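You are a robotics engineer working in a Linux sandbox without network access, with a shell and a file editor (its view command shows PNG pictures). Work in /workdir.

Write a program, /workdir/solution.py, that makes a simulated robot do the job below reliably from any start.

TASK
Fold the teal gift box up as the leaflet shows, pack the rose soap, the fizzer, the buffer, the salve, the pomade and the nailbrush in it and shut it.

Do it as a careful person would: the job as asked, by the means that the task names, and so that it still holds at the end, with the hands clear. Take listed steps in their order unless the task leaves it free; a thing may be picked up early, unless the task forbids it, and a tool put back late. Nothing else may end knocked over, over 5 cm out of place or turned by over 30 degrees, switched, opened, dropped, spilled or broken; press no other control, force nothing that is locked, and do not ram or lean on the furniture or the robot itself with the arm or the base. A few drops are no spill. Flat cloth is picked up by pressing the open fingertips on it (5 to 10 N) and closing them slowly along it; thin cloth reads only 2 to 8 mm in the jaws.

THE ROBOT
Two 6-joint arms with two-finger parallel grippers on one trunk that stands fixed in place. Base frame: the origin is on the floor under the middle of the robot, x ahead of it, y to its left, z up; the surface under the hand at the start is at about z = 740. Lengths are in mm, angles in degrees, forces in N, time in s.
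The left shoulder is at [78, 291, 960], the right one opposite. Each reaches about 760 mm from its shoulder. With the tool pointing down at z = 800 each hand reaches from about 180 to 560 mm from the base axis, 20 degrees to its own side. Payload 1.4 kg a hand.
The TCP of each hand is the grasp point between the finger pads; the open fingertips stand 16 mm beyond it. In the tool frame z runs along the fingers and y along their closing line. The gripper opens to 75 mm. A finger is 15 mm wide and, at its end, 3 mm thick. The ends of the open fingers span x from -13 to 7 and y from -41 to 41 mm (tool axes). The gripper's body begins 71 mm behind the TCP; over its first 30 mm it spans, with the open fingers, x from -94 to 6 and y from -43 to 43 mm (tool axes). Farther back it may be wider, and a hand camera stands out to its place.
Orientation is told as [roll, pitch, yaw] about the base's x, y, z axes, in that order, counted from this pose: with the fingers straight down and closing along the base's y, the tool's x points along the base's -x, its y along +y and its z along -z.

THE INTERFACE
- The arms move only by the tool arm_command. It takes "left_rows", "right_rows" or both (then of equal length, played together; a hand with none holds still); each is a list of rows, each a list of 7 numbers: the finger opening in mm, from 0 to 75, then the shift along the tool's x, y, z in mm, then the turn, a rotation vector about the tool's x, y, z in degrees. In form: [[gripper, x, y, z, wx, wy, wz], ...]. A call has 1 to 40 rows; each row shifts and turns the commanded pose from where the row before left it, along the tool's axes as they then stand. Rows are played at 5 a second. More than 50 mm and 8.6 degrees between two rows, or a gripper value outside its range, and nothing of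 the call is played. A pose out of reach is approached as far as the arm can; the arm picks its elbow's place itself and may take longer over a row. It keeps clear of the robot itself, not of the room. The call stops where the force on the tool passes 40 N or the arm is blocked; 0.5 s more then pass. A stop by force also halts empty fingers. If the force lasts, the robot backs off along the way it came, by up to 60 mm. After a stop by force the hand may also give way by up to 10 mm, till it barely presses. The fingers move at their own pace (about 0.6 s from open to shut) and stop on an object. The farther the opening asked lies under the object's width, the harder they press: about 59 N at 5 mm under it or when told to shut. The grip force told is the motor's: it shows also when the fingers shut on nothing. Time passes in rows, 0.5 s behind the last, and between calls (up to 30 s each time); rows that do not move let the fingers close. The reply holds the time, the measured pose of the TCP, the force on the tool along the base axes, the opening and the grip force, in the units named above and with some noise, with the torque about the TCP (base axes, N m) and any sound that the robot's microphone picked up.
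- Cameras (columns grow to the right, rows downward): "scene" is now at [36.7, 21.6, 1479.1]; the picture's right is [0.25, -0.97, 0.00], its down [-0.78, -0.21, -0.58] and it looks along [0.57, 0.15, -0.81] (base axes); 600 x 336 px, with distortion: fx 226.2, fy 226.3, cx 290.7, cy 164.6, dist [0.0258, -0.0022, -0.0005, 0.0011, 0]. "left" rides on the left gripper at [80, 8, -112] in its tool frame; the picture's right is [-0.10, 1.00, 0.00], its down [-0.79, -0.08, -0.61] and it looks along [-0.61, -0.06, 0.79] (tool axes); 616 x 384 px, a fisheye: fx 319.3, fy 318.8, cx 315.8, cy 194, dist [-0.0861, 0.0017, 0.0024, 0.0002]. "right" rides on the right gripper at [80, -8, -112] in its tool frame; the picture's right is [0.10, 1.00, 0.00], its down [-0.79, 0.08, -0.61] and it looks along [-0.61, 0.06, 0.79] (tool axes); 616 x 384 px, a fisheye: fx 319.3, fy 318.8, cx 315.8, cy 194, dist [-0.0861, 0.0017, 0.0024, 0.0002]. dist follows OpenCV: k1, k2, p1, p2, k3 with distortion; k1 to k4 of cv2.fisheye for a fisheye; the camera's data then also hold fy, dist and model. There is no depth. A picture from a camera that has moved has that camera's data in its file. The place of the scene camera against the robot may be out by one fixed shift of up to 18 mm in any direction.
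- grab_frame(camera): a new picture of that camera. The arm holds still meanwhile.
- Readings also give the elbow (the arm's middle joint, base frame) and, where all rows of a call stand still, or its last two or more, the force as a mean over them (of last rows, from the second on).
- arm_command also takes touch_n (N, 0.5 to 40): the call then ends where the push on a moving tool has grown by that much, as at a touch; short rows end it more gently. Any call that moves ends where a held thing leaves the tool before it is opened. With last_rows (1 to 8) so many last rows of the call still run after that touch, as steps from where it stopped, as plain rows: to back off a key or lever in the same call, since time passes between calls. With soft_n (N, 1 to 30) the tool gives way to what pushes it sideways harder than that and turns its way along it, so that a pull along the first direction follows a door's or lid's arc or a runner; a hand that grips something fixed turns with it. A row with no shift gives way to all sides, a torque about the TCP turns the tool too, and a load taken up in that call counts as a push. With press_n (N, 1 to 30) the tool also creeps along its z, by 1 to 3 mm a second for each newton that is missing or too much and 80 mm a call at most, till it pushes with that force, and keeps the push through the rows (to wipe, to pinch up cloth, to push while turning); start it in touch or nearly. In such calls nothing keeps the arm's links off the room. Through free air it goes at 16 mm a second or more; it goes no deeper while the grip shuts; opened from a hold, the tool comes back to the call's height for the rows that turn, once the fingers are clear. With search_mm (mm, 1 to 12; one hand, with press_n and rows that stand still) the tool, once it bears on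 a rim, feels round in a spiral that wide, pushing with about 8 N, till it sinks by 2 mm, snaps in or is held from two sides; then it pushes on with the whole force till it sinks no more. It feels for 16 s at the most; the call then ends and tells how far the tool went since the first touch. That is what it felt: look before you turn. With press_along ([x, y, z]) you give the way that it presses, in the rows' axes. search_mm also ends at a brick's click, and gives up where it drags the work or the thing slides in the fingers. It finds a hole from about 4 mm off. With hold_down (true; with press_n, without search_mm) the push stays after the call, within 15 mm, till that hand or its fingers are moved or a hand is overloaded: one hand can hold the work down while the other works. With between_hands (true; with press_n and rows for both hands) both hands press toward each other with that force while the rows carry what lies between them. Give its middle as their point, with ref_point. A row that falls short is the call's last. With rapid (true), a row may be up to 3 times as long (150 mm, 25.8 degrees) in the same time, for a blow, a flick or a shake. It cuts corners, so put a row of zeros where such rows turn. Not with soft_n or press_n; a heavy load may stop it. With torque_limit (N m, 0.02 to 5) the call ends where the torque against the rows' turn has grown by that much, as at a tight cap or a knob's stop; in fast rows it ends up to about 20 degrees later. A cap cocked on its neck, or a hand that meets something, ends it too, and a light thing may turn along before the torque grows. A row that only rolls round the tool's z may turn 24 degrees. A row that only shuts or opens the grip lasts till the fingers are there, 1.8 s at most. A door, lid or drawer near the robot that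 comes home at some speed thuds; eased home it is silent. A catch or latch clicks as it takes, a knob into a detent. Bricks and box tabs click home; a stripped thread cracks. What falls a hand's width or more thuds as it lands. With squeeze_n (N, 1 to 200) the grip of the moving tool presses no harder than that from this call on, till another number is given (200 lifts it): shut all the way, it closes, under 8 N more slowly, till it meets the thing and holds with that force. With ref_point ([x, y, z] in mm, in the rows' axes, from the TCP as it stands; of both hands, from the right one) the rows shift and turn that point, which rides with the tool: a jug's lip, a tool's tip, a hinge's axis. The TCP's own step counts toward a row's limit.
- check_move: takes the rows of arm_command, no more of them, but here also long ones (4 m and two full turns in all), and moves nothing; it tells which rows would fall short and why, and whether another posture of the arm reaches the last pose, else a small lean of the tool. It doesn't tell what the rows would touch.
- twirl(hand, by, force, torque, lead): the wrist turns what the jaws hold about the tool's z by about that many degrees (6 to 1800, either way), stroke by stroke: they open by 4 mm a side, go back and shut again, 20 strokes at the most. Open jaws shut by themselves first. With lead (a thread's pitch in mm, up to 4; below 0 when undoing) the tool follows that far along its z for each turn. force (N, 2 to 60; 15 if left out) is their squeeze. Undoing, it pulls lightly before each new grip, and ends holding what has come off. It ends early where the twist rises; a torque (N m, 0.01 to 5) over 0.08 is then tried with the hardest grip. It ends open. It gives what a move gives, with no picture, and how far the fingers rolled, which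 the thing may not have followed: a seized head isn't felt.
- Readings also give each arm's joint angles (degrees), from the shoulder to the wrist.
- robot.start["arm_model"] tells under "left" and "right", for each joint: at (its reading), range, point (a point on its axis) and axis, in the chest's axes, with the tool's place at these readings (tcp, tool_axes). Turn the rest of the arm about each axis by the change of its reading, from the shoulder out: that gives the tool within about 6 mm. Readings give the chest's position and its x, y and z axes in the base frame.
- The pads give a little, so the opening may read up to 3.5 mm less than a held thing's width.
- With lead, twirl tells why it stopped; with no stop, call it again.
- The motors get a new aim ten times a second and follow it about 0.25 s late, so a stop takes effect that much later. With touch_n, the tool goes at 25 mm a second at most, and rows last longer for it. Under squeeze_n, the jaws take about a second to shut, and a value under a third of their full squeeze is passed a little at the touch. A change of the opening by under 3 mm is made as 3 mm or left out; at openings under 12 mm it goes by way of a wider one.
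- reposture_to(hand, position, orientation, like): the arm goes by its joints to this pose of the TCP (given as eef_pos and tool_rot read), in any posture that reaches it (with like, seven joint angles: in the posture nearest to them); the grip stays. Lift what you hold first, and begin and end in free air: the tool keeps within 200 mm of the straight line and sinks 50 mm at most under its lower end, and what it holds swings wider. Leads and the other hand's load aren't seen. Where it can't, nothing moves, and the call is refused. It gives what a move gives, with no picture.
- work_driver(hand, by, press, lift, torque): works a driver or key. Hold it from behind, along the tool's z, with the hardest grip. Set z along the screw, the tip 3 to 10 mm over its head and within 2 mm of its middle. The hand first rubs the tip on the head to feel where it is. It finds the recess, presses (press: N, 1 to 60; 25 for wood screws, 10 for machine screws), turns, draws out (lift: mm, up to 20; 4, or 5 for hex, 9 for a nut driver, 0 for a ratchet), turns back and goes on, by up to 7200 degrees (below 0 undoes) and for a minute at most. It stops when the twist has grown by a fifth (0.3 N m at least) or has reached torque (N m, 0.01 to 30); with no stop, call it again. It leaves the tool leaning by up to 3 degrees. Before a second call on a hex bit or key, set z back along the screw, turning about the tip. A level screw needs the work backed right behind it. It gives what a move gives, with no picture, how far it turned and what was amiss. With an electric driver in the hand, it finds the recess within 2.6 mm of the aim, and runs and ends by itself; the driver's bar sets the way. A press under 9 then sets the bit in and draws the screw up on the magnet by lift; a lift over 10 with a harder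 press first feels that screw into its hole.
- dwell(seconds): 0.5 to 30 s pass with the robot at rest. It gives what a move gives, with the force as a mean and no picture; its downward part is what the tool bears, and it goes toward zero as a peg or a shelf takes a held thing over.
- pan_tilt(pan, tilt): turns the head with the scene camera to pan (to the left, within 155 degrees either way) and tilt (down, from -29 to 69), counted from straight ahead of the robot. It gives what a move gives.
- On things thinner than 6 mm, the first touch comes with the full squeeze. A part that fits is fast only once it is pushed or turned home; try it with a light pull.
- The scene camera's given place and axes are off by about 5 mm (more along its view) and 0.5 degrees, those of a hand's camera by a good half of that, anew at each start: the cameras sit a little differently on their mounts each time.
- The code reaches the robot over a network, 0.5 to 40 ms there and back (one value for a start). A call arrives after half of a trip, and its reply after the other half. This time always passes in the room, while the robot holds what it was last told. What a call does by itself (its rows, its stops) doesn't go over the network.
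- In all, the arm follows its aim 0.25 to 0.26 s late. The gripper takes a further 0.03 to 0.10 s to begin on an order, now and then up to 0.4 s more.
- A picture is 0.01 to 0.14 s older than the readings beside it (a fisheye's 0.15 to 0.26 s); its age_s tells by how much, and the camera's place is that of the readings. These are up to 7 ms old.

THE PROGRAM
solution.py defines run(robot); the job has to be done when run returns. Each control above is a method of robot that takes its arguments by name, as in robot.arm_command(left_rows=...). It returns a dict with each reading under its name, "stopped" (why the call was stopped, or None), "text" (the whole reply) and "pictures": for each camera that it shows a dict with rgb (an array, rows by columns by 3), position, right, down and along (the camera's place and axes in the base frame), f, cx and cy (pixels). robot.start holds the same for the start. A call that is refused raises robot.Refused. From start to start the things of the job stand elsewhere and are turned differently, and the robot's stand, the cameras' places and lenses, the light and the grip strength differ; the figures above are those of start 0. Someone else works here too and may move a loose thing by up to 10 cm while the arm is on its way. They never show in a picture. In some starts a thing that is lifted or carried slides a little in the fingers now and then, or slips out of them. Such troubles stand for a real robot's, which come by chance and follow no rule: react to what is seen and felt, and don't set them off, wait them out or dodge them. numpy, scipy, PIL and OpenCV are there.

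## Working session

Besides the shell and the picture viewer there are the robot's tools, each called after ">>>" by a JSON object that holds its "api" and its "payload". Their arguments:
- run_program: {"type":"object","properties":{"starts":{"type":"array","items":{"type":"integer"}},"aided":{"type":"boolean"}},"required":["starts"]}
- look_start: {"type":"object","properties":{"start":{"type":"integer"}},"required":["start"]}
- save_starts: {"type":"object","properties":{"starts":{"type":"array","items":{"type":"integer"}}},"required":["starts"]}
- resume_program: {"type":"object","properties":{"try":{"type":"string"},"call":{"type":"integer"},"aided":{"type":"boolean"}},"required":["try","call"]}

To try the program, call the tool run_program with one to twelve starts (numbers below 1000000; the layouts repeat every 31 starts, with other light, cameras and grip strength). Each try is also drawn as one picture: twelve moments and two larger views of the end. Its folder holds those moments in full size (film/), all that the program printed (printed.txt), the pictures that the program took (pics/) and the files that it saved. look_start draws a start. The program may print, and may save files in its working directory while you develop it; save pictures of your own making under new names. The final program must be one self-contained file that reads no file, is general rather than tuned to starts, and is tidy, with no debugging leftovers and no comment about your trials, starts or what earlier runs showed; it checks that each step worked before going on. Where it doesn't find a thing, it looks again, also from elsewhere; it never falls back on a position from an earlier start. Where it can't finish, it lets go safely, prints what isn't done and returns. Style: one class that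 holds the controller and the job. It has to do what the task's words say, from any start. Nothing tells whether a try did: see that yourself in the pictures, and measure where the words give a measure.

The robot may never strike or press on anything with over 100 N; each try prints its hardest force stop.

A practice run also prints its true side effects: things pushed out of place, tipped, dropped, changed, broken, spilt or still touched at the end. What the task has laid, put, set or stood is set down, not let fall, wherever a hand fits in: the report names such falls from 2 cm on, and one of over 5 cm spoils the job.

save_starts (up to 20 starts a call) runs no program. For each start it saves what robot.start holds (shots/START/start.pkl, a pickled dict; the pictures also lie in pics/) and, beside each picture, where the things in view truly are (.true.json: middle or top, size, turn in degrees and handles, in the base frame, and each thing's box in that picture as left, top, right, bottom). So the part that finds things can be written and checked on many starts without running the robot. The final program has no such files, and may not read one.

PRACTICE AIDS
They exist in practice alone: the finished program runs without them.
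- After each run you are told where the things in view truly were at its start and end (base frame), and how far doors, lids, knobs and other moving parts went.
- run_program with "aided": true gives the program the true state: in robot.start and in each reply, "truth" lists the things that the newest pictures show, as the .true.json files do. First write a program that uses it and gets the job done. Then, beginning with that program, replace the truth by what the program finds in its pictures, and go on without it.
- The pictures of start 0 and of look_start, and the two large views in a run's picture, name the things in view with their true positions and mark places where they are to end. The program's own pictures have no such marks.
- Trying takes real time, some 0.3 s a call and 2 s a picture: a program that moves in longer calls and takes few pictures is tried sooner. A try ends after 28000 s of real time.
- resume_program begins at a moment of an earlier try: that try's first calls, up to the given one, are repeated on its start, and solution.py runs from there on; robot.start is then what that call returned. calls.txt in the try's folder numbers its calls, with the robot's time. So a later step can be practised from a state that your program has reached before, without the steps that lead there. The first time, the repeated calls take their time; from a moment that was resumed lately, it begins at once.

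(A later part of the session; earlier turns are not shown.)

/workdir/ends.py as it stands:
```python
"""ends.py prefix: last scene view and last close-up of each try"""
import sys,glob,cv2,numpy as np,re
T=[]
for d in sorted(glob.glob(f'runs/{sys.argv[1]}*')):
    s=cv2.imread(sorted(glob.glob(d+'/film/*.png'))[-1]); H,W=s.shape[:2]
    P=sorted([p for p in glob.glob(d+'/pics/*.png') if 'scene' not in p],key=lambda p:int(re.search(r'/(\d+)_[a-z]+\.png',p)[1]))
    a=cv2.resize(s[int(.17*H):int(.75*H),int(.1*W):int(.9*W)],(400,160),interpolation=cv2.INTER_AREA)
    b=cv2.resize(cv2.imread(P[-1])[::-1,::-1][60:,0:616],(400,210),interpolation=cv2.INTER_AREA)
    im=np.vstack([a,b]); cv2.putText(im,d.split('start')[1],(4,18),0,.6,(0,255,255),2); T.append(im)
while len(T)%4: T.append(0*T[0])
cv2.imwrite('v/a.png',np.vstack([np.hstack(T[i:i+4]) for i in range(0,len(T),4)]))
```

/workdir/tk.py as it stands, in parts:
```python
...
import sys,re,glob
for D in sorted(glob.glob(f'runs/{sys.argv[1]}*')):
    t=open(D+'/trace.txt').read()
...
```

>>> {"api": "run_program", "payload": {"starts": [626,631,633,635,636,639,643,644,645,646,648,650]}}

```text
start 626: the program ran to its end; ended at 2390 s after 1260 calls; force stops 0; side effects: none; picture: runs/123_start626/film.png
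truly, at the start (base frame, mm): teal gift box middle [511.0, -12.0, 741.0], turned 39.0 degrees; rose soap middle [574.0, -257.0, 750.0], turned -83.0 degrees; teal gift box inside top [510.0, -11.0, 743.0], turned 39.0 degrees; fizzer middle [617.0, -390.0, 750.0], turned 33.0 degrees; buffer middle [708.0, 405.0, 750.0], turned -138.0 degrees; salve middle [491.0, -360.0, 749.0], turned 77.0 degrees; pomade middle [430.0, 360.0, 749.0], turned -123.0 degrees; nailbrush middle [607.0, 370.0, 750.0], turned -174.0 degrees; teal gift box lid flap middle [321.0, 225.0, 741.0], turned to 0.0 degrees (shut 90.0, open 0.0); teal gift box right lid wing middle [466.0, 221.0, 741.0], turned to 0.0 degrees (shut 90.0, open 0.0); teal gift box lid middle [382.0, 149.0, 741.0], turned to -0.0 degrees (shut 90.0, open 0.0); teal gift box left front ear middle [484.0, -172.0, 741.0], turned to -0.0 degrees (shut 90.0, open 0.0)
truly, at the end (base frame, mm): teal gift box middle [428.0, -75.0, 741.0], turned 0.0 degrees; teal gift box inside top [428.0, -73.0, 743.0], turned 0.0 degrees; buffer middle [482.0, -52.0, 753.0], turned 90.0 degrees; pomade middle [426.0, -46.0, 752.0], turned 147.0 degrees; nailbrush middle [368.0, -53.0, 753.0], turned 90.0 degrees; teal gift box left front ear middle [360.0, -153.0, 766.0], turned to 89.6 degrees (shut 90.0, open 0.0); teal gift box wall top middle [428.0, -153.0, 791.0], turned to 87.6 degrees (shut 90.0, open 0.0)
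truly, parts that move: teal gift box lid flap turns from 90 (shut) to 0 (open) degrees: 0 at the start, 0 to 106.2 on the way, 85.4 at the end; teal gift box right lid wing turns from 90 (shut) to 0 (open) degrees: 0 at the start, 0 to 165.4 on the way, 93.8 at the end; teal gift box lid turns from 90 (shut) to 0 (open) degrees: -0 at the start, -0.6 to 94.3 on the way, 94.3 at the end; teal gift box left front ear turns from 90 (shut) to 0 (open) degrees: -0 at the start, -5 to 146.7 on the way, 89.6 at the end; teal gift box back wall turns from 90 (shut) to 0 (open) degrees: -0 at the start, -1.6 to 90.6 on the way, 87.6 at the end; teal gift box left back ear turns from 90 (shut) to 0 (open) degrees: 0 at the start, -4.9 to 172 on the way, 89.6 at the end; teal gift box right back ear turns from 90 (shut) to 0 (open) degrees: 0 at the start, -4.9 to 172 on the way, 89.6 at the end; teal gift box left side turns from 90 (shut) to 0 (open) degrees: 0 at the start, 0 to 137 on the way, 89.2 at the end
The box is folded, packed and shut.

start 631: the program ran to its end; ended at 2190 s after 1169 calls; force stops 0; side effects: none; picture: runs/123_start631/film.png
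truly, at the start (base frame, mm): teal gift box middle [423.0, -20.0, 741.0], turned 1.0 degrees; rose soap middle [379.0, -350.0, 750.0], turned 11.0 degrees; teal gift box inside top [423.0, -19.0, 743.0], turned 1.0 degrees; fizzer middle [521.0, -285.0, 750.0], turned -5.0 degrees; buffer middle [522.0, 473.0, 750.0], turned -28.0 degrees; salve middle [588.0, -413.0, 749.0], turned 2.0 degrees; pomade middle [288.0, 306.0, 749.0], turned -44.0 degrees; nailbrush middle [656.0, 193.0, 750.0], turned 163.0 degrees; teal gift box lid flap middle [416.0, 283.0, 741.0], turned to 0.0 degrees (shut 90.0, open 0.0); teal gift box left lid wing middle [307.0, 188.0, 741.0], turned to 0.0 degrees (shut 90.0, open 0.0); teal gift box lid middle [418.0, 187.0, 741.0], turned to 0.0 degrees (shut 90.0, open 0.0); teal gift box inner wall middle [427.0, -182.0, 741.0], turned to -0.0 degrees (shut 90.0, open 0.0); teal gift box right lid wing middle [529.0, 193.0, 741.0], turned to 0.0 degrees (shut 90.0, open 0.0); teal gift box left back ear middle [300.0, 83.0, 741.0], turned to 0.0 degrees (shut 90.0, open 0.0)
truly, at the end (base frame, mm): teal gift box middle [390.0, -78.0, 741.0], turned 0.0 degrees; buffer middle [439.0, -55.0, 753.0], turned -89.0 degrees; pomade middle [387.0, -50.0, 752.0], turned -44.0 degrees; nailbrush middle [330.0, -50.0, 753.0], turned 90.0 degrees; teal gift box left front ear middle [322.0, -156.0, 766.0], turned to 89.6 degrees (shut 90.0, open 0.0); teal gift box wall top middle [390.0, -156.0, 791.0], turned to 88.4 degrees (shut 90.0, open 0.0); teal gift box front wall middle [390.0, -159.0, 766.0], turned to 89.4 degrees (shut 90.0, open 0.0)
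truly, parts that move: teal gift box lid flap turns from 90 (shut) to 0 (open) degrees: 0 at the start, 0 to 102.1 on the way, 86.6 at the end; teal gift box left lid wing turns from 90 (shut) to 0 (open) degrees: 0 at the start, 0 to 160.4 on the way, 90.9 at the end; teal gift box lid turns from 90 (shut) to 0 (open) degrees: 0 at the start, -0.6 to 93.1 on the way, 93.1 at the end; teal gift box inner wall turns from 90 (shut) to 0 (open) degrees: -0 at the start, -0 to 126.4 on the way, 90.8 at the end; teal gift box right lid wing turns from 90 (shut) to 0 (open) degrees: 0 at the start, 0 to 166.9 on the way, 94.4 at the end; teal gift box left back ear turns from 90 (shut) to 0 (open) degrees: 0 at the start, -7.8 to 172 on the way, 89.4 at the end; teal gift box back wall turns from 90 (shut) to 0 (open) degrees: -0 at the start, -1 to 90.5 on the way, 87.5 at the end; teal gift box right back ear turns from 90 (shut) to 0 (open) degrees: 0 at the start, -7.7 to 172 on the way, 89.4 at the end
The box is folded, packed and shut.

start 633: the program ran to its end; ended at 2131 s after 1113 calls; force stops 0; side effects: none; picture: runs/123_start633/film.png
truly, at the start (base frame, mm): teal gift box middle [403.0, -71.0, 741.0], turned -1.0 degrees; rose soap middle [397.0, -323.0, 750.0], turned -7.0 degrees; teal gift box inside top [403.0, -70.0, 743.0], turned -1.0 degrees; fizzer middle [476.0, -370.0, 750.0], turned 78.0 degrees; buffer middle [215.0, 158.0, 750.0], turned 158.0 degrees; salve middle [366.0, -457.0, 749.0], turned 74.0 degrees; pomade middle [260.0, 259.0, 749.0], turned 91.0 degrees; nailbrush middle [687.0, 195.0, 750.0], turned 118.0 degrees; teal gift box left lid wing middle [295.0, 140.0, 741.0], turned to 0.0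 degrees (shut 90.0, open 0.0); teal gift box left front ear middle [280.0, -177.0, 741.0], turned to -0.0 degrees (shut 90.0, open 0.0); teal gift box left back ear middle [283.0, 36.0, 741.0], turned to 0.0 degrees (shut 90.0, open 0.0); teal gift box inner wall middle [401.0, -233.0, 741.0], turned to -0.0 degrees (shut 90.0, open 0.0); teal gift box wall top middle [401.0, -206.0, 741.0], turned to -0.0 degrees (shut 90.0, open 0.0); teal gift box lid middle [406.0, 136.0, 741.0], turned to 0.0 degrees (shut 90.0, open 0.0); teal gift box front wall middle [402.0, -178.0, 741.0], turned to -0.0 degrees (shut 90.0, open 0.0); teal gift box back wall middle [404.0, 35.0, 741.0], turned to -0.0 degrees (shut 90.0, open 0.0)
truly, at the end (base frame, mm): teal gift box middle [394.0, -86.0, 741.0], turned 0.0 degrees; teal gift box inside top [394.0, -84.0, 743.0], turned 0.0 degrees; buffer middle [450.0, -63.0, 753.0], turned -90.0 degrees; pomade middle [393.0, -54.0, 752.0], turned -30.0 degrees; nailbrush middle [339.0, -59.0, 753.0], turned 89.0 degrees; teal gift box left front ear middle [326.0, -164.0, 766.0], turned to 89.6 degrees (shut 90.0, open 0.0); teal gift box wall top middle [394.0, -164.0, 791.0], turned to 87.8 degrees (shut 90.0, open 0.0); teal gift box front wall middle [394.0, -168.0, 766.0], turned to 89.4 degrees (shut 90.0, open 0.0); teal gift box inner wall middle [394.0, -161.0, 767.0], turned to 91.4 degrees (shut 90.0, open 0.0)
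truly, parts that move: teal gift box left lid wing turns from 90 (shut) to 0 (open) degrees: 0 at the start, 0 to 159.4 on the way, 89.9 at the end; teal gift box left front ear turns from 90 (shut) to 0 (open) degrees: -0 at the start, -12.1 to 146.3 on the way, 89.6 at the end; teal gift box left back ear turns from 90 (shut) to 0 (open) degrees: 0 at the start, -12.1 to 172 on the way, 89.6 at the end; teal gift box inner wall turns from 90 (shut) to 0 (open) degrees: -0 at the start, -0 to 126 on the way, 91.4 at the end; teal gift box wall top turns from 90 (shut) to 0 (open) degrees: -0 at the start, -0.5 to 89.3 on the way, 87.8 at the end; teal gift box lid turns from 90 (shut) to 0 (open) degrees: 0 at the start, -0.5 to 94.9 on the way, 94.9 at the end; teal gift box front wall turns from 90 (shut) to 0 (open) degrees: -0 at the start, -0.9 to 92.2 on the way, 89.4 at the end; teal gift box back wall turns from 90 (shut) to 0 (open) degrees: -0 at the start, -0.7 to 90.5 on the way, 87.6 at the end
The box is folded, packed and shut.

start 635: the program ran to its end; ended at 2090 s after 1120 calls; force stops 0; side effects: none; picture: runs/123_start635/film.png
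truly, at the start (base frame, mm): teal gift box middle [507.0, -108.0, 741.0], turned 21.0 degrees; rose soap middle [477.0, -370.0, 750.0], turned 162.0 degrees; teal gift box inside top [506.0, -107.0, 743.0], turned 21.0 degrees; fizzer middle [460.0, -513.0, 750.0], turned -59.0 degrees; buffer middle [668.0, 202.0, 750.0], turned -6.0 degrees; salve middle [373.0, -285.0, 749.0], turned 79.0 degrees; pomade middle [461.0, 280.0, 749.0], turned -40.0 degrees; nailbrush middle [603.0, 295.0, 750.0], turned -92.0 degrees; teal gift box left side middle [394.0, -151.0, 741.0], turned to 0.0 degrees (shut 90.0, open 0.0); teal gift box left front ear middle [432.0, -252.0, 741.0], turned to -0.0 degrees (shut 90.0, open 0.0); teal gift box left back ear middle [357.0, -52.0, 741.0], turned to 0.0 degrees (shut 90.0, open 0.0); teal gift box front wall middle [544.0, -208.0, 741.0], turned to -0.0 degrees (shut 90.0, open 0.0); teal gift box wall top middle [554.0, -234.0, 741.0], turned to -0.0 degrees (shut 90.0, open 0.0); teal gift box inner wall middle [564.0, -260.0, 741.0], turned to -0.0 degrees (shut 90.0, open 0.0); teal gift box back wall middle [470.0, -9.0, 741.0], turned to -0.0 degrees (shut 90.0, open 0.0); teal gift box left lid wing middle [329.0, 50.0, 741.0], turned to 0.0 degrees (shut 90.0, open 0.0)
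truly, at the end (base frame, mm): teal gift box middle [433.0, -73.0, 741.0], turned 0.0 degrees; teal gift box inside top [433.0, -71.0, 743.0], turned 0.0 degrees; buffer middle [487.0, -48.0, 753.0], turned -88.0 degrees; pomade middle [429.0, -41.0, 752.0], turned -70.0 degrees; nailbrush middle [374.0, -46.0, 753.0], turned -90.0 degrees; teal gift box left front ear middle [366.0, -152.0, 766.0], turned to 89.6 degrees (shut 90.0, open 0.0); teal gift box wall top middle [434.0, -151.0, 791.0], turned to 88.1 degrees (shut 90.0, open 0.0)
truly, parts that move: teal gift box left side turns from 90 (shut) to 0 (open) degrees: 0 at the start, 0 to 137.2 on the way, 89.2 at the end; teal gift box left front ear turns from 90 (shut) to 0 (open) degrees: -0 at the start, -5.5 to 145.9 on the way, 89.6 at the end; teal gift box left back ear turns from 90 (shut) to 0 (open) degrees: 0 at the start, -5.5 to 172 on the way, 89.5 at the end; teal gift box front wall turns from 90 (shut) to 0 (open) degrees: -0 at the start, -0.7 to 92 on the way, 89.4 at the end; teal gift box wall top turns from 90 (shut) to 0 (open) degrees: -0 at the start, -0.7 to 89.5 on the way, 88.1 at the end; teal gift box inner wall turns from 90 (shut) to 0 (open) degrees: -0 at the start, -0 to 126.2 on the way, 91.1 at the end; teal gift box back wall turns from 90 (shut) to 0 (open) degrees: -0 at the start, -0.4 to 90.6 on the way, 87.6 at the end; teal gift box left lid wing turns from 90 (shut) to 0 (open) degrees: 0 at the start, 0 to 161.1 on the way, 90.6 at the end
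The box is folded, packed and shut.

start 636: the program ran to its end; ended at 2230 s after 1184 calls; force stops 0; side effects: none; picture: runs/123_start636/film.png
truly, at the start (base frame, mm): teal gift box middle [439.0, 64.0, 741.0], turned -13.0 degrees; rose soap middle [341.0, -411.0, 750.0], turned 64.0 degrees; teal gift box inside top [439.0, 66.0, 743.0], turned -13.0 degrees; fizzer middle [467.0, -256.0, 750.0], turned 71.0 degrees; buffer middle [665.0, 282.0, 750.0], turned 68.0 degrees; salve middle [639.0, -287.0, 749.0], turned 39.0 degrees; pomade middle [704.0, 389.0, 749.0], turned -174.0 degrees; nailbrush middle [371.0, 442.0, 750.0], turned 57.0 degrees; teal gift box left lid wing middle [378.0, 294.0, 741.0], turned to 0.0 degrees (shut 90.0, open 0.0); teal gift box lid flap middle [507.0, 360.0, 741.0], turned to 0.0 degrees (shut 90.0, open 0.0); teal gift box lid middle [486.0, 266.0, 741.0], turned to 0.0 degrees (shut 90.0, open 0.0); teal gift box left back ear middle [345.0, 195.0, 741.0], turned to 0.0 degrees (shut 90.0, open 0.0)
truly, at the end (base frame, mm): teal gift box middle [394.0, -84.0, 741.0], turned -2.0 degrees; teal gift box inside top [394.0, -83.0, 743.0], turned -2.0 degrees; buffer middle [448.0, -59.0, 753.0], turned 88.0 degrees; pomade middle [393.0, -51.0, 752.0], turned 101.0 degrees; nailbrush middle [337.0, -56.0, 753.0], turned -91.0 degrees; teal gift box left front ear middle [324.0, -161.0, 766.0], turned to 89.6 degrees (shut 90.0, open 0.0); teal gift box wall top middle [391.0, -163.0, 791.0], turned to 88.1 degrees (shut 90.0, open 0.0); teal gift box front wall middle [391.0, -166.0, 766.0], turned to 89.4 degrees (shut 90.0, open 0.0); teal gift box inner wall middle [391.0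, -159.0, 767.0], turned to 91.0 degrees (shut 90.0, open 0.0); teal gift box lid flap middle [392.0, -154.0, 770.0], turned to 86.9 degrees (shut 90.0, open 0.0)
truly, parts that move: teal gift box left lid wing turns from 90 (shut) to 0 (open) degrees: 0 at the start, 0 to 158.4 on the way, 89.9 at the end; teal gift box lid flap turns from 90 (shut) to 0 (open) degrees: 0 at the start, 0 to 105.9 on the way, 86.9 at the end; teal gift box lid turns from 90 (shut) to 0 (open) degrees: 0 at the start, -0.4 to 92.7 on the way, 92.7 at the end; teal gift box left back ear turns from 90 (shut) to 0 (open) degrees: 0 at the start, -8.8 to 172 on the way, 89.4 at the end; teal gift box back wall turns from 90 (shut) to 0 (open) degrees: -0 at the start, -0.2 to 90.6 on the way, 87.4 at the end; teal gift box left side turns from 90 (shut) to 0 (open) degrees: 0 at the start, 0 to 139 on the way, 89.2 at the end; teal gift box right back ear turns from 90 (shut) to 0 (open) degrees: 0 at the start, -12.2 to 172 on the way, 89.4 at the end; teal gift box right side turns from 90 (shut) to 0 (open) degrees: 0 at the start, 0 to 140.4 on the way, 89.2 at the end
Could not make room for the blank: the pomade is not where it was
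The box is folded, packed and shut.

start 639: the program ran to its end; ended at 2095 s after 1124 calls; force stops 0; side effects: none; picture: runs/123_start639/film.png
truly, at the start (base frame, mm): teal gift box middle [457.0, 46.0, 741.0], turned -23.0 degrees; rose soap middle [461.0, -223.0, 750.0], turned -71.0 degrees; teal gift box inside top [458.0, 48.0, 743.0], turned -23.0 degrees; fizzer middle [375.0, -377.0, 750.0], turned -44.0 degrees; buffer middle [455.0, 397.0, 750.0], turned 101.0 degrees; salve middle [564.0, -352.0, 749.0], turned -27.0 degrees; pomade middle [366.0, 260.0, 749.0], turned -80.0 degrees; nailbrush middle [332.0, 400.0, 750.0], turned 63.0 degrees; teal gift box left back ear middle [387.0, 191.0, 741.0], turned to 0.0 degrees (shut 90.0, open 0.0); teal gift box left side middle [345.0, 94.0, 741.0], turned to 0.0 degrees (shut 90.0, open 0.0); teal gift box left lid wing middle [437.0, 283.0, 741.0], turned to 0.0 degrees (shut 90.0, open 0.0); teal gift box back wall middle [498.0, 144.0, 741.0], turned to -0.0 degrees (shut 90.0, open 0.0); teal gift box left front ear middle [304.0, -6.0, 741.0], turned to -0.0 degrees (shut 90.0, open 0.0); teal gift box lid middle [538.0, 237.0, 741.0], turned to 0.0 degrees (shut 90.0, open 0.0); teal gift box front wall middle [416.0, -52.0, 741.0], turned to -0.0 degrees (shut 90.0, open 0.0); teal gift box wall top middle [405.0, -77.0, 741.0], turned to -0.0 degrees (shut 90.0, open 0.0)
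truly, at the end (base frame, mm): teal gift box middle [393.0, -76.0, 741.0], turned 0.0 degrees; buffer middle [446.0, -52.0, 753.0], turned -90.0 degrees; pomade middle [392.0, -43.0, 752.0], turned -172.0 degrees; nailbrush middle [336.0, -50.0, 753.0], turned -90.0 degrees; teal gift box left front ear middle [326.0, -154.0, 766.0], turned to 89.6 degrees (shut 90.0, open 0.0); teal gift box wall top middle [393.0, -154.0, 791.0], turned to 89.4 degrees (shut 90.0, open 0.0); teal gift box front wall middle [393.0, -158.0, 766.0], turned to 89.4 degrees (shut 90.0, open 0.0)
truly, parts that move: teal gift box left back ear turns from 90 (shut) to 0 (open) degrees: 0 at the start, -11.3 to 172 on the way, 89.5 at the end; teal gift box left side turns from 90 (shut) to 0 (open) degrees: 0 at the start, 0 to 140.1 on the way, 89.4 at the end; teal gift box left lid wing turns from 90 (shut) to 0 (open) degrees: 0 at the start, 0 to 163.1 on the way, 92.5 at the end; teal gift box back wall turns from 90 (shut) to 0 (open) degrees: -0 at the start, -1.4 to 90.6 on the way, 87.6 at the end; teal gift box left front ear turns from 90 (shut) to 0 (open) degrees: -0 at the start, -11.3 to 146 on the way, 89.6 at the end; teal gift box lid turns from 90 (shut) to 0 (open) degrees: 0 at the start, -0.8 to 94.9 on the way, 94.9 at the end; teal gift box front wall turns from 90 (shut) to 0 (open) degrees: -0 at the start, -1.4 to 92.6 on the way, 89.4 at the end; teal gift box wall top turns from 90 (shut) to 0 (open) degrees: -0 at the start, -0.1 to 90.8 on the way, 89.4 at the end
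Could not pack the box: the fizzer is not where it was
The box is folded, packed and shut.

start 643: the program ran to its end; ended at 2020 s after 1069 calls; force stops 0; side effects: none; picture: runs/123_start643/film.png
truly, at the start (base frame, mm): teal gift box middle [322.0, -19.0, 741.0], turned -17.0 degrees; rose soap middle [451.0, -259.0, 750.0], turned -160.0 degrees; teal gift box inside top [322.0, -17.0, 743.0], turned -17.0 degrees; fizzer middle [342.0, -286.0, 750.0], turned 41.0 degrees; buffer middle [554.0, 273.0, 750.0], turned 144.0 degrees; salve middle [539.0, -29.0, 749.0], turned -43.0 degrees; pomade middle [429.0, 356.0, 749.0], turned -35.0 degrees; nailbrush middle [518.0, 419.0, 750.0], turned -116.0 degrees; teal gift box front wall middle [291.0, -120.0, 741.0], turned to -0.0 degrees (shut 90.0, open 0.0); teal gift box wall top middle [283.0, -147.0, 741.0], turned to -0.0 degrees (shut 90.0, open 0.0); teal gift box inner wall middle [274.0, -173.0, 741.0], turned to 0.0 degrees (shut 90.0, open 0.0); teal gift box right front ear middle [406.0, -157.0, 741.0], turned to -0.0 degrees (shut 90.0, open 0.0); teal gift box left front ear middle [175.0, -86.0, 741.0], turned to -0.0 degrees (shut 90.0, open 0.0); teal gift box lid middle [383.0, 179.0, 741.0], turned to 0.0 degrees (shut 90.0, open 0.0); teal gift box right side middle [438.0, -54.0, 741.0], turned to 0.0 degrees (shut 90.0, open 0.0); teal gift box left lid wing middle [278.0, 215.0, 741.0], turned to 0.0 degrees (shut 90.0, open 0.0)
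truly, at the end (base frame, mm): teal gift box middle [396.0, -76.0, 741.0], turned 1.0 degrees; teal gift box inside top [396.0, -74.0, 743.0], turned 1.0 degrees; buffer middle [451.0, -52.0, 753.0], turned 90.0 degrees; pomade middle [391.0, -45.0, 752.0], turned -124.0 degrees; nailbrush middle [337.0, -49.0, 753.0], turned 91.0 degrees; teal gift box left front ear middle [329.0, -155.0, 766.0], turned to 89.6 degrees (shut 90.0, open 0.0); teal gift box wall top middle [397.0, -155.0, 791.0], turned to 87.9 degrees (shut 90.0, open 0.0); teal gift box front wall middle [397.0, -158.0, 766.0], turned to 89.4 degrees (shut 90.0, open 0.0); teal gift box inner wall middle [397.0, -151.0, 767.0], turned to 91.3 degrees (shut 90.0, open 0.0)
truly, parts that move: teal gift box front wall turns from 90 (shut) to 0 (open) degrees: -0 at the start, -1.6 to 92.3 on the way, 89.4 at the end; teal gift box wall top turns from 90 (shut) to 0 (open) degrees: -0 at the start, -0.4 to 89.6 on the way, 87.9 at the end; teal gift box inner wall turns from 90 (shut) to 0 (open) degrees: 0 at the start, 0 to 127 on the way, 91.3 at the end; teal gift box right front ear turns from 90 (shut) to 0 (open) degrees: -0 at the start, -8.3 to 146.3 on the way, 89.6 at the end; teal gift box left front ear turns from 90 (shut) to 0 (open) degrees: -0 at the start, -10.7 to 147.1 on the way, 89.6 at the end; teal gift box lid turns from 90 (shut) to 0 (open) degrees: 0 at the start, -1.9 to 94.1 on the way, 94.1 at the end; teal gift box right side turns from 90 (shut) to 0 (open) degrees: 0 at the start, 0 to 138.6 on the way, 89.2 at the end; teal gift box left lid wing turns from 90 (shut) to 0 (open) degrees: 0 at the start, 0 to 159.5 on the way, 90 at the end
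Could not pack the box: the salve is not held
The box is folded, packed and shut.

start 644: the program ran to its end; ended at 2152 s after 1142 calls; force stops 1, the hardest at 40 N; side effects: none; picture: runs/123_start644/film.png
truly, at the start (base frame, mm): teal gift box middle [404.0, 72.0, 741.0], turned -5.0 degrees; rose soap middle [390.0, -272.0, 750.0], turned -134.0 degrees; teal gift box inside top [404.0, 73.0, 743.0], turned -5.0 degrees; fizzer middle [567.0, -234.0, 750.0], turned -69.0 degrees; buffer middle [424.0, 445.0, 750.0], turned -84.0 degrees; salve middle [597.0, -309.0, 749.0], turned 41.0 degrees; pomade middle [527.0, 454.0, 749.0], turned -145.0 degrees; nailbrush middle [358.0, 488.0, 750.0], turned 63.0 degrees; teal gift box left lid wing middle [312.0, 291.0, 741.0], turned to 0.0 degrees (shut 90.0, open 0.0); teal gift box lid middle [423.0, 278.0, 741.0], turned to 0.0 degrees (shut 90.0, open 0.0); teal gift box left back ear middle [293.0, 188.0, 741.0], turned to 0.0 degrees (shut 90.0, open 0.0); teal gift box back wall middle [413.0, 177.0, 741.0], turned to -0.0 degrees (shut 90.0, open 0.0); teal gift box lid flap middle [431.0, 374.0, 741.0], turned to 0.0 degrees (shut 90.0, open 0.0); teal gift box right lid wing middle [533.0, 271.0, 741.0], turned to 0.0 degrees (shut 90.0, open 0.0); teal gift box left side middle [283.0, 82.0, 741.0], turned to 0.0 degrees (shut 90.0, open 0.0); teal gift box right back ear middle [534.0, 166.0, 741.0], turned to 0.0 degrees (shut 90.0, open 0.0)
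truly, at the end (base frame, mm): teal gift box middle [392.0, -86.0, 741.0], turned 0.0 degrees; teal gift box inside top [392.0, -85.0, 743.0], turned 0.0 degrees; buffer middle [448.0, -63.0, 753.0], turned 90.0 degrees; pomade middle [393.0, -57.0, 752.0], turned -174.0 degrees; nailbrush middle [334.0, -59.0, 753.0], turned -90.0 degrees; teal gift box left front ear middle [324.0, -164.0, 766.0], turned to 89.6 degrees (shut 90.0, open 0.0); teal gift box wall top middle [392.0, -165.0, 791.0], turned to 88.2 degrees (shut 90.0, open 0.0); teal gift box front wall middle [392.0, -168.0, 766.0], turned to 89.4 degrees (shut 90.0, open 0.0); teal gift box inner wall middle [392.0, -161.0, 767.0], turned to 91.0 degrees (shut 90.0, open 0.0); teal gift box lid flap middle [392.0, -157.0, 767.0], turned to 86.1 degrees (shut 90.0, open 0.0)
truly, parts that move: teal gift box left lid wing turns from 90 (shut) to 0 (open) degrees: 0 at the start, 0 to 160.3 on the way, 90.8 at the end; teal gift box lid turns from 90 (shut) to 0 (open) degrees: 0 at the start, -0.6 to 93.6 on the way, 93.6 at the end; teal gift box left back ear turns from 90 (shut) to 0 (open) degrees: 0 at the start, -3.6 to 172 on the way, 89.5 at the end; teal gift box back wall turns from 90 (shut) to 0 (open) degrees: -0 at the start, -0.7 to 90.6 on the way, 87.5 at the end; teal gift box lid flap turns from 90 (shut) to 0 (open) degrees: 0 at the start, 0 to 101.8 on the way, 86.1 at the end; teal gift box right lid wing turns from 90 (shut) to 0 (open) degrees: 0 at the start, 0 to 167.6 on the way, 91.6 at the end; teal gift box left side turns from 90 (shut) to 0 (open) degrees: 0 at the start, 0 to 136.3 on the way, 89.2 at the end; teal gift box right back ear turns from 90 (shut) to 0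 (open) degrees: 0 at the start, -5.4 to 172 on the way, 89.5 at the end
Could not fold the far wall: stopped in row 5 (right hand): the force on the tool passed its limit at 40 N (the readings are from after the stop); the commanded pose is now the measured one
The box is folded, packed and shut.

start 645: the program ran to its end; ended at 2136 s after 1150 calls; force stops 0; side effects: none; picture: runs/123_start645/film.png
truly, at the start (base frame, mm): teal gift box middle [446.0, 75.0, 741.0], turned 25.0 degrees; rose soap middle [371.0, -243.0, 750.0], turned 20.0 degrees; teal gift box inside top [445.0, 77.0, 743.0], turned 25.0 degrees; fizzer middle [424.0, -398.0, 750.0], turned 136.0 degrees; buffer middle [530.0, 355.0, 750.0], turned -126.0 degrees; salve middle [489.0, -169.0, 749.0], turned 91.0 degrees; pomade middle [577.0, 507.0, 749.0], turned -163.0 degrees; nailbrush middle [753.0, 376.0, 750.0], turned 85.0 degrees; teal gift box lid flap middle [316.0, 350.0, 741.0], turned to 0.0 degrees (shut 90.0, open 0.0); teal gift box lid middle [357.0, 263.0, 741.0], turned to -0.0 degrees (shut 90.0, open 0.0); teal gift box left lid wing middle [256.0, 218.0, 741.0], turned to 0.0 degrees (shut 90.0, open 0.0); teal gift box right lid wing middle [456.0, 313.0, 741.0], turned to 0.0 degrees (shut 90.0, open 0.0); teal gift box left front ear middle [383.0, -74.0, 741.0], turned to -0.0 degrees (shut 90.0, open 0.0)
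truly, at the end (base frame, mm): teal gift box middle [393.0, -83.0, 741.0], turned 0.0 degrees; teal gift box inside top [393.0, -81.0, 743.0], turned 0.0 degrees; buffer middle [449.0, -59.0, 753.0], turned 89.0 degrees; pomade middle [389.0, -50.0, 752.0], turned 77.0 degrees; nailbrush middle [336.0, -57.0, 753.0], turned -90.0 degrees; teal gift box left front ear middle [325.0, -161.0, 766.0], turned to 89.6 degrees (shut 90.0, open 0.0); teal gift box wall top middle [392.0, -161.0, 791.0], turned to 88.1 degrees (shut 90.0, open 0.0); teal gift box front wall middle [392.0, -165.0, 766.0], turned to 89.4 degrees (shut 90.0, open 0.0); teal gift box inner wall middle [392.0, -158.0, 767.0], turned to 91.0 degrees (shut 90.0, open 0.0)
truly, parts that move: teal gift box lid flap turns from 90 (shut) to 0 (open) degrees: 0 at the start, 0 to 113.8 on the way, 85.8 at the end; teal gift box lid turns from 90 (shut) to 0 (open) degrees: -0 at the start, -0.6 to 94 on the way, 94 at the end; teal gift box left lid wing turns from 90 (shut) to 0 (open) degrees: 0 at the start, 0 to 159.9 on the way, 90.1 at the end; teal gift box right lid wing turns from 90 (shut) to 0 (open) degrees: 0 at the start, 0 to 164.1 on the way, 89.4 at the end; teal gift box left front ear turns from 90 (shut) to 0 (open) degrees: -0 at the start, -1 to 147.6 on the way, 89.6 at the end; teal gift box back wall turns from 90 (shut) to 0 (open) degrees: -0 at the start, -0.8 to 90.6 on the way, 87.9 at the end; teal gift box left back ear turns from 90 (shut) to 0 (open) degrees: 0 at the start, -1 to 172 on the way, 90 at the end; teal gift box left side turns from 90 (shut) to 0 (open) degrees: 0 at the start, 0 to 116.8 on the way, 89.2 at the end
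The box is folded, packed and shut.

start 646: the program ran to its end; ended at 2127 s after 1137 calls; force stops 0; side effects: none; picture: runs/123_start646/film.png
truly, at the start (base frame, mm): teal gift box middle [428.0, -28.0, 741.0], turned -19.0 degrees; rose soap middle [345.0, -325.0, 750.0], turned -145.0 degrees; teal gift box inside top [428.0, -27.0, 743.0], turned -19.0 degrees; fizzer middle [366.0, -416.0, 750.0], turned 95.0 degrees; buffer middle [367.0, 319.0, 750.0], turned -167.0 degrees; salve middle [625.0, -275.0, 749.0], turned -129.0 degrees; pomade middle [290.0, 409.0, 749.0], turned -52.0 degrees; nailbrush middle [624.0, 443.0, 750.0], turned -140.0 degrees; teal gift box inner wall middle [375.0, -181.0, 741.0], turned to -0.0 degrees (shut 90.0, open 0.0); teal gift box wall top middle [384.0, -155.0, 741.0], turned to -0.0 degrees (shut 90.0, open 0.0); teal gift box front wall middle [393.0, -129.0, 741.0], turned to -0.0 degrees (shut 90.0, open 0.0); teal gift box left front ear middle [278.0, -91.0, 741.0], turned to -0.0 degrees (shut 90.0, open 0.0); teal gift box right front ear middle [507.0, -170.0, 741.0], turned to -0.0 degrees (shut 90.0, open 0.0); teal gift box left side middle [313.0, 11.0, 741.0], turned to 0.0 degrees (shut 90.0, open 0.0); teal gift box right side middle [542.0, -68.0, 741.0], turned to 0.0 degrees (shut 90.0, open 0.0); teal gift box back wall middle [462.0, 72.0, 741.0], turned to -0.0 degrees (shut 90.0, open 0.0)
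truly, at the end (base frame, mm): teal gift box middle [398.0, -70.0, 741.0], turned -1.0 degrees; teal gift box inside top [398.0, -68.0, 743.0], turned -1.0 degrees; buffer middle [450.0, -48.0, 753.0], turned 89.0 degrees; pomade middle [395.0, -39.0, 752.0], turned 66.0 degrees; nailbrush middle [340.0, -42.0, 753.0], turned 89.0 degrees; teal gift box left front ear middle [330.0, -147.0, 766.0], turned to 89.6 degrees (shut 90.0, open 0.0); teal gift box wall top middle [397.0, -148.0, 791.0], turned to 88.5 degrees (shut 90.0, open 0.0); teal gift box front wall middle [397.0, -152.0, 766.0], turned to 89.4 degrees (shut 90.0, open 0.0); teal gift box inner wall middle [397.0, -145.0, 767.0], turned to 90.7 degrees (shut 90.0, open 0.0)
truly, parts that move: teal gift box inner wall turns from 90 (shut) to 0 (open) degrees: -0 at the start, -0 to 126.8 on the way, 90.7 at the end; teal gift box wall top turns from 90 (shut) to 0 (open) degrees: -0 at the start, -0.5 to 90 on the way, 88.5 at the end; teal gift box front wall turns from 90 (shut) to 0 (open) degrees: -0 at the start, -0.4 to 92.2 on the way, 89.4 at the end; teal gift box left front ear turns from 90 (shut) to 0 (open) degrees: -0 at the start, -11.9 to 144.7 on the way, 89.6 at the end; teal gift box right front ear turns from 90 (shut) to 0 (open) degrees: -0 at the start, -7.9 to 146.9 on the way, 89.6 at the end; teal gift box left side turns from 90 (shut) to 0 (open) degrees: 0 at the start, 0 to 140.3 on the way, 89.3 at the end; teal gift box right side turns from 90 (shut) to 0 (open) degrees: 0 at the start, 0 to 138.4 on the way, 89.7 at the end; teal gift box back wall turns from 90 (shut) to 0 (open) degrees: -0 at the start, -0.9 to 90.6 on the way, 87.6 at the end
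The box is folded, packed and shut.

start 648: the program ran to its end; ended at 2214 s after 1183 calls; force stops 0; side effects: none; picture: runs/123_start648/film.png
truly, at the start (base frame, mm): teal gift box middle [505.0, -15.0, 741.0], turned -159.0 degrees; rose soap middle [609.0, -392.0, 750.0], turned -147.0 degrees; teal gift box inside top [505.0, -16.0, 743.0], turned -159.0 degrees; fizzer middle [469.0, -455.0, 750.0], turned -122.0 degrees; buffer middle [633.0, 307.0, 750.0], turned 84.0 degrees; salve middle [478.0, -344.0, 749.0], turned -129.0 degrees; pomade middle [449.0, 242.0, 749.0], turned -97.0 degrees; nailbrush middle [456.0, 390.0, 750.0], turned -78.0 degrees; teal gift box right lid wing middle [478.0, -251.0, 741.0], turned to 0.0 degrees (shut 90.0, open 0.0); teal gift box inner wall middle [446.0, 136.0, 741.0], turned to 0.0 degrees (shut 90.0, open 0.0); teal gift box right back ear middle [431.0, -157.0, 741.0], turned to 0.0 degrees (shut 90.0, open 0.0)
truly, at the end (base frame, mm): teal gift box middle [428.0, 77.0, 741.0], turned 180.0 degrees; teal gift box inside top [428.0, 75.0, 743.0], turned 180.0 degrees; teal gift box right front ear middle [361.0, 156.0, 766.0], turned to 89.6 degrees (shut 90.0, open 0.0); teal gift box wall top middle [428.0, 156.0, 791.0], turned to 88.4 degrees (shut 90.0, open 0.0)
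truly, parts that move: teal gift box right lid wing turns from 90 (shut) to 0 (open) degrees: 0 at the start, 0 to 158 on the way, 89.2 at the end; teal gift box inner wall turns from 90 (shut) to 0 (open) degrees: 0 at the start, 0 to 125 on the way, 90.8 at the end; teal gift box right back ear turns from 90 (shut) to 0 (open) degrees: 0 at the start, -8.1 to 172 on the way, 89.5 at the end; teal gift box front wall turns from 90 (shut) to 0 (open) degrees: -0 at the start, -1.4 to 93.5 on the way, 89.4 at the end; teal gift box wall top turns from 90 (shut) to 0 (open) degrees: -0 at the start, -0.4 to 89.8 on the way, 88.4 at the end; teal gift box right front ear turns from 90 (shut) to 0 (open) degrees: -0 at the start, -8.1 to 145.5 on the way, 89.6 at the end; teal gift box right side turns from 90 (shut) to 0 (open) degrees: 0 at the start, 0 to 138.5 on the way, 89.5 at the end; teal gift box left front ear turns from 90 (shut) to 0 (open) degrees: -0 at the start, -2.2 to 146.6 on the way, 89.6 at the end
The box is folded, packed and shut.

start 650: the program ran to its end; ended at 2159 s after 1159 calls; force stops 1, the hardest at 63 N; side effects: none; picture: runs/123_start650/film.png
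truly, at the start (base frame, mm): teal gift box middle [328.0, -76.0, 741.0], turned 29.0 degrees; rose soap middle [327.0, -360.0, 750.0], turned 6.0 degrees; teal gift box inside top [327.0, -74.0, 743.0], turned 29.0 degrees; fizzer middle [580.0, -359.0, 750.0], turned -53.0 degrees; buffer middle [447.0, 211.0, 750.0], turned 110.0 degrees; salve middle [231.0, -329.0, 749.0], turned -160.0 degrees; pomade middle [405.0, 289.0, 749.0], turned 28.0 degrees; nailbrush middle [440.0, 395.0, 750.0], turned 18.0 degrees; teal gift box left front ear middle [275.0, -229.0, 741.0], turned to -0.0 degrees (shut 90.0, open 0.0); teal gift box wall top middle [394.0, -193.0, 741.0], turned to -0.0 degrees (shut 90.0, open 0.0); teal gift box inner wall middle [407.0, -217.0, 741.0], turned to -0.0 degrees (shut 90.0, open 0.0); teal gift box front wall middle [380.0, -168.0, 741.0], turned to -0.0 degrees (shut 90.0, open 0.0); teal gift box left side middle [222.0, -135.0, 741.0], turned to 0.0 degrees (shut 90.0, open 0.0); teal gift box right front ear middle [486.0, -110.0, 741.0], turned to -0.0 degrees (shut 90.0, open 0.0); teal gift box right side middle [434.0, -16.0, 741.0], turned to 0.0 degrees (shut 90.0, open 0.0); teal gift box left back ear middle [171.0, -43.0, 741.0], turned to 0.0 degrees (shut 90.0, open 0.0)
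truly, at the end (base frame, mm): teal gift box middle [381.0, -74.0, 741.0], turned 0.0 degrees; teal gift box inside top [381.0, -73.0, 743.0], turned 0.0 degrees; buffer middle [435.0, -48.0, 753.0], turned 90.0 degrees; pomade middle [379.0, -43.0, 752.0], turned -2.0 degrees; nailbrush middle [323.0, -51.0, 753.0], turned -90.0 degrees; teal gift box wall top middle [381.0, -153.0, 791.0], turned to 86.0 degrees (shut 90.0, open 0.0); teal gift box left front ear middle [314.0, -153.0, 766.0], turned to 89.6 degrees (shut 90.0, open 0.0); teal gift box front wall middle [381.0, -156.0, 766.0], turned to 89.4 degrees (shut 90.0, open 0.0); teal gift box inner wall middle [381.0, -149.0, 767.0], turned to 93.1 degrees (shut 90.0, open 0.0); teal gift box lid flap middle [381.0, -144.0, 770.0], turned to 87.1 degrees (shut 90.0, open 0.0)
truly, parts that move: teal gift box left front ear turns from 90 (shut) to 0 (open) degrees: -0 at the start, -8.9 to 144.1 on the way, 89.6 at the end; teal gift box wall top turns from 90 (shut) to 0 (open) degrees: -0 at the start, -0.8 to 86.9 on the way, 86 at the end; teal gift box inner wall turns from 90 (shut) to 0 (open) degrees: -0 at the start, -0 to 126.7 on the way, 93.1 at the end; teal gift box front wall turns from 90 (shut) to 0 (open) degrees: -0 at the start, -0.4 to 92 on the way, 89.4 at the end; teal gift box left side turns from 90 (shut) to 0 (open) degrees: 0 at the start, 0 to 138.9 on the way, 89.1 at the end; teal gift box right front ear turns from 90 (shut) to 0 (open) degrees: -0 at the start, -13.4 to 146.6 on the way, 89.6 at the end; teal gift box right side turns from 90 (shut) to 0 (open) degrees: 0 at the start, -0.1 to 141.2 on the way, 89.1 at the end; teal gift box left back ear turns from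 90 (shut) to 0 (open) degrees: 0 at the start, -8.9 to 172 on the way, 89.5 at the end
Could not fold the near wall: stopped in row 2 (right hand): the force on the tool passed its limit at 63 N (the readings are from after the stop); the commanded pose is now the measured one
The box is folded, packed and shut.
```

```bash
cd /workdir && python3 ends.py 123; ls runs/123_start650; grep -n -i "stop" runs/123_start650/calls.txt | head; sed -n 1,5p runs/123_start650/calls.txt | cut -c1-200
```

```text
calls.txt
film
film.png
pics
printed.txt
solution.py
1 6.0 s arm_command
2 6.7 s arm_command
3 7.5 s arm_command
4 8.2 s arm_command
5 8.9 s arm_command
```

View /workdir/v/a.png

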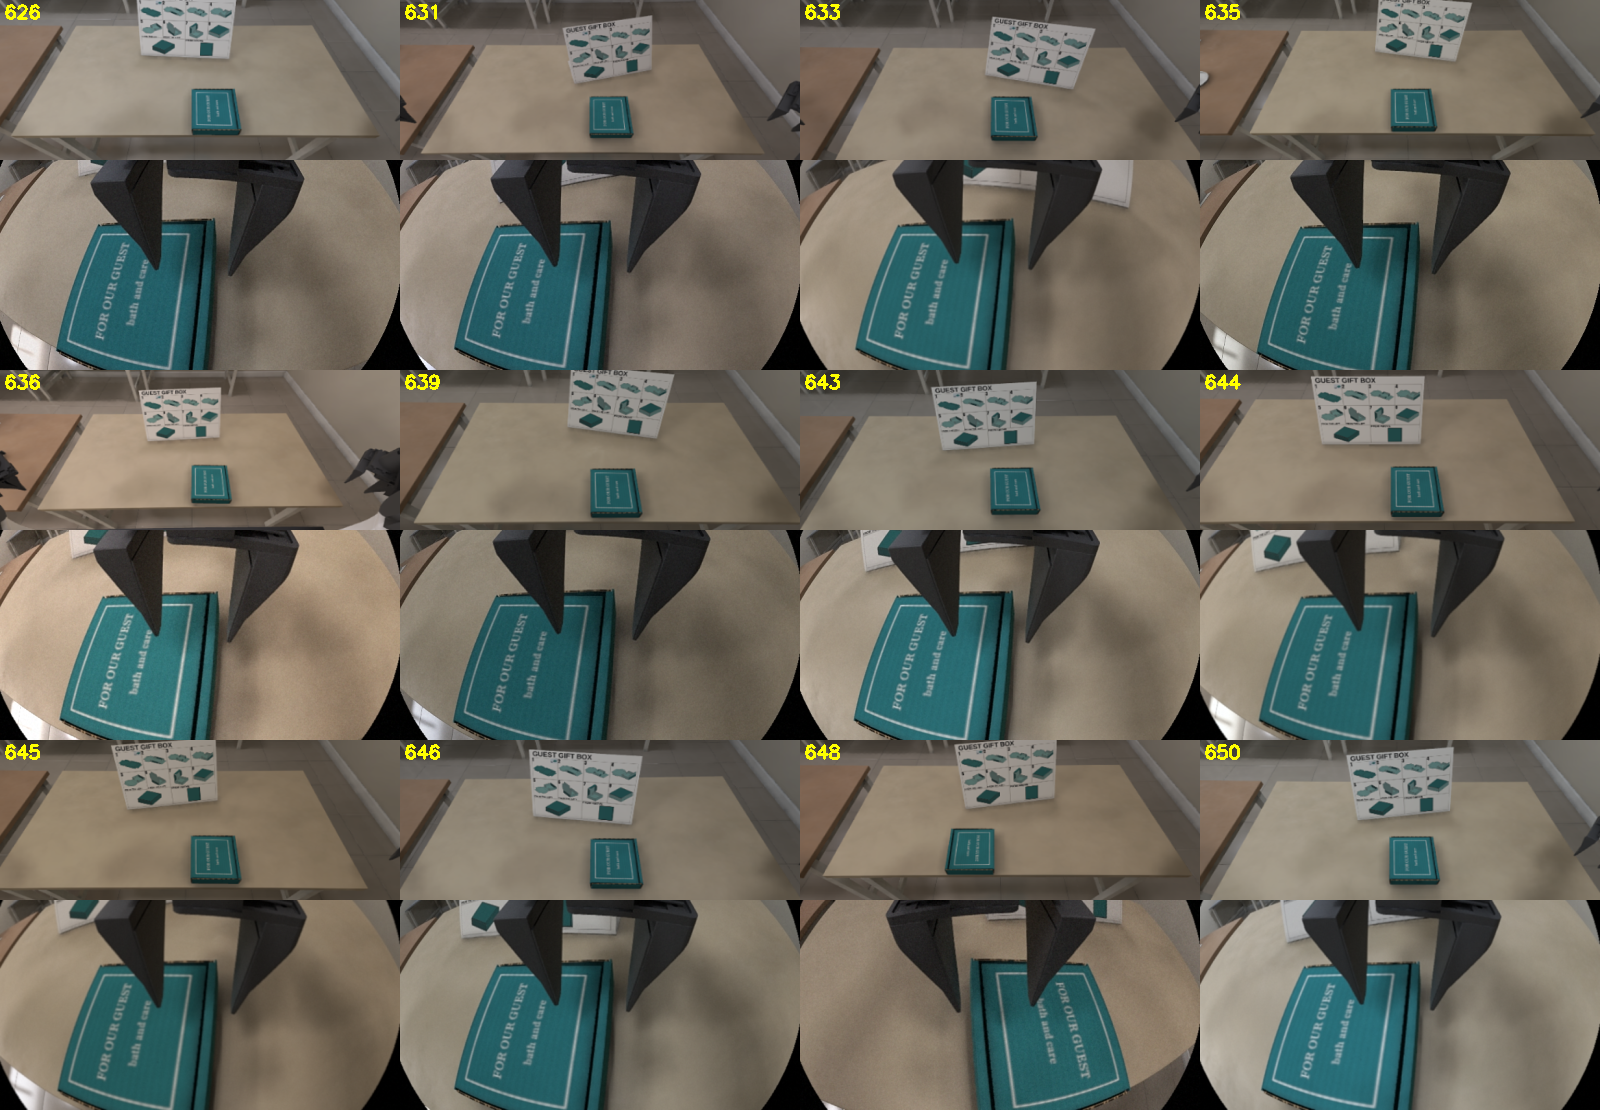

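```bash
cd /workdir && cat > inside.py <<'E'
"""inside.py prefix k: the k-th last hand picture of each try (open tray before the lid comes over)"""
import sys,glob,cv2,numpy as np,re
T=[]
for d in sorted(glob.glob(f'runs/{sys.argv[1]}*')):
    P=sorted([p for p in glob.glob(d+'/pics/*.png') if 'scene' not in p],key=lambda p:int(re.search(r'/(\d+)_[a-z]+\.png',p)[1]))
    im=cv2.resize(cv2.convertScaleAbs(cv2.imread(P[-int(sys.argv[2])])[::-1,::-1][40:,40:576],alpha=1.4),(400,257),interpolation=cv2.INTER_AREA)
    cv2.putText(im,d.split('start')[1],(4,18),0,.6,(0,255,255),2); T.append(im)
while len(T)%4: T.append(0*T[0])
cv2.imwrite('v/a.png',np.vstack([np.hstack(T[i:i+4]) for i in range(0,len(T),4)]))
E
python3 inside.py 123 6; ls runs/123_start650/pics | grep png | tr '\n' ' ' | sed 's/.png//g' | cut -c1-900; grep -E "grab_frame|pan_tilt" runs/123_start650/calls.txt | awk '{printf "%s%s ", $1, substr($4,1,1)}' | cut -c1-500
```

```text
000_left 000_right 000_scene 009_scene 013_left 017_left 021_left 025_left 029_left 033_left 036_left 040_left 044_left 048_left 052_left 056_left 061_scene 065_right 069_right 073_right 076_right 080_right 084_right 087_right 091_right 094_right 098_right 1009_left 1018_left 101_right 1021_left 1024_left 1038_left 1047_left 1051_left 105_right 1063_left 1074_left 1079_right 1092_right 1100_right 1103_right 110_scene 1116_right 1124_right 1127_right 113_scene 1141_right 1149_right 1154_right 1162_right 1169_right 116_right 1183_right 1198_right 1219_right 138_right 142_scene 145_left 170_left 175_scene 178_left 203_left 208_scene 211_right 214_right 218_right 239_right 244_scene 247_scene 251_right 255_left 269_scene 273_right 276_left 290_scene 293_right 302_right 312_right 325_right 338_right 361_right 367_scene 371_right 374_left 388_scene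 392_right 404_right 416_right 442_scene 445_s
6p 8g 11g 14g 17g 20g 23g 26g 29g 32g 35g 38g 41g 44g 46p 48g 51g 54g 57g 60g 63g 66g 69g 72g 75g 78g 81g 84g 86p 88g 89p 91g 94g 113g 115p 117g 120g 143g 145p 147g 150g 173g 175p 177g 180g 183g 186g 206g 208p 210g 211p 213g 217g 220g 231p 233g 237g 240g 251p 253g 256g 264g 274g 286g 298g 320g 324p 326g 330g 333g 344p 346g 350g 361g 373g 396p 398g 399p 401g 405g 408g 419p 421g 425g 446g 451p 453g 457g 460g 472p 474g 477g 481g 491g 494g 505g 513g 517g 524g 527g 537g 543p 545g 549g 552g 563p 565g 
```

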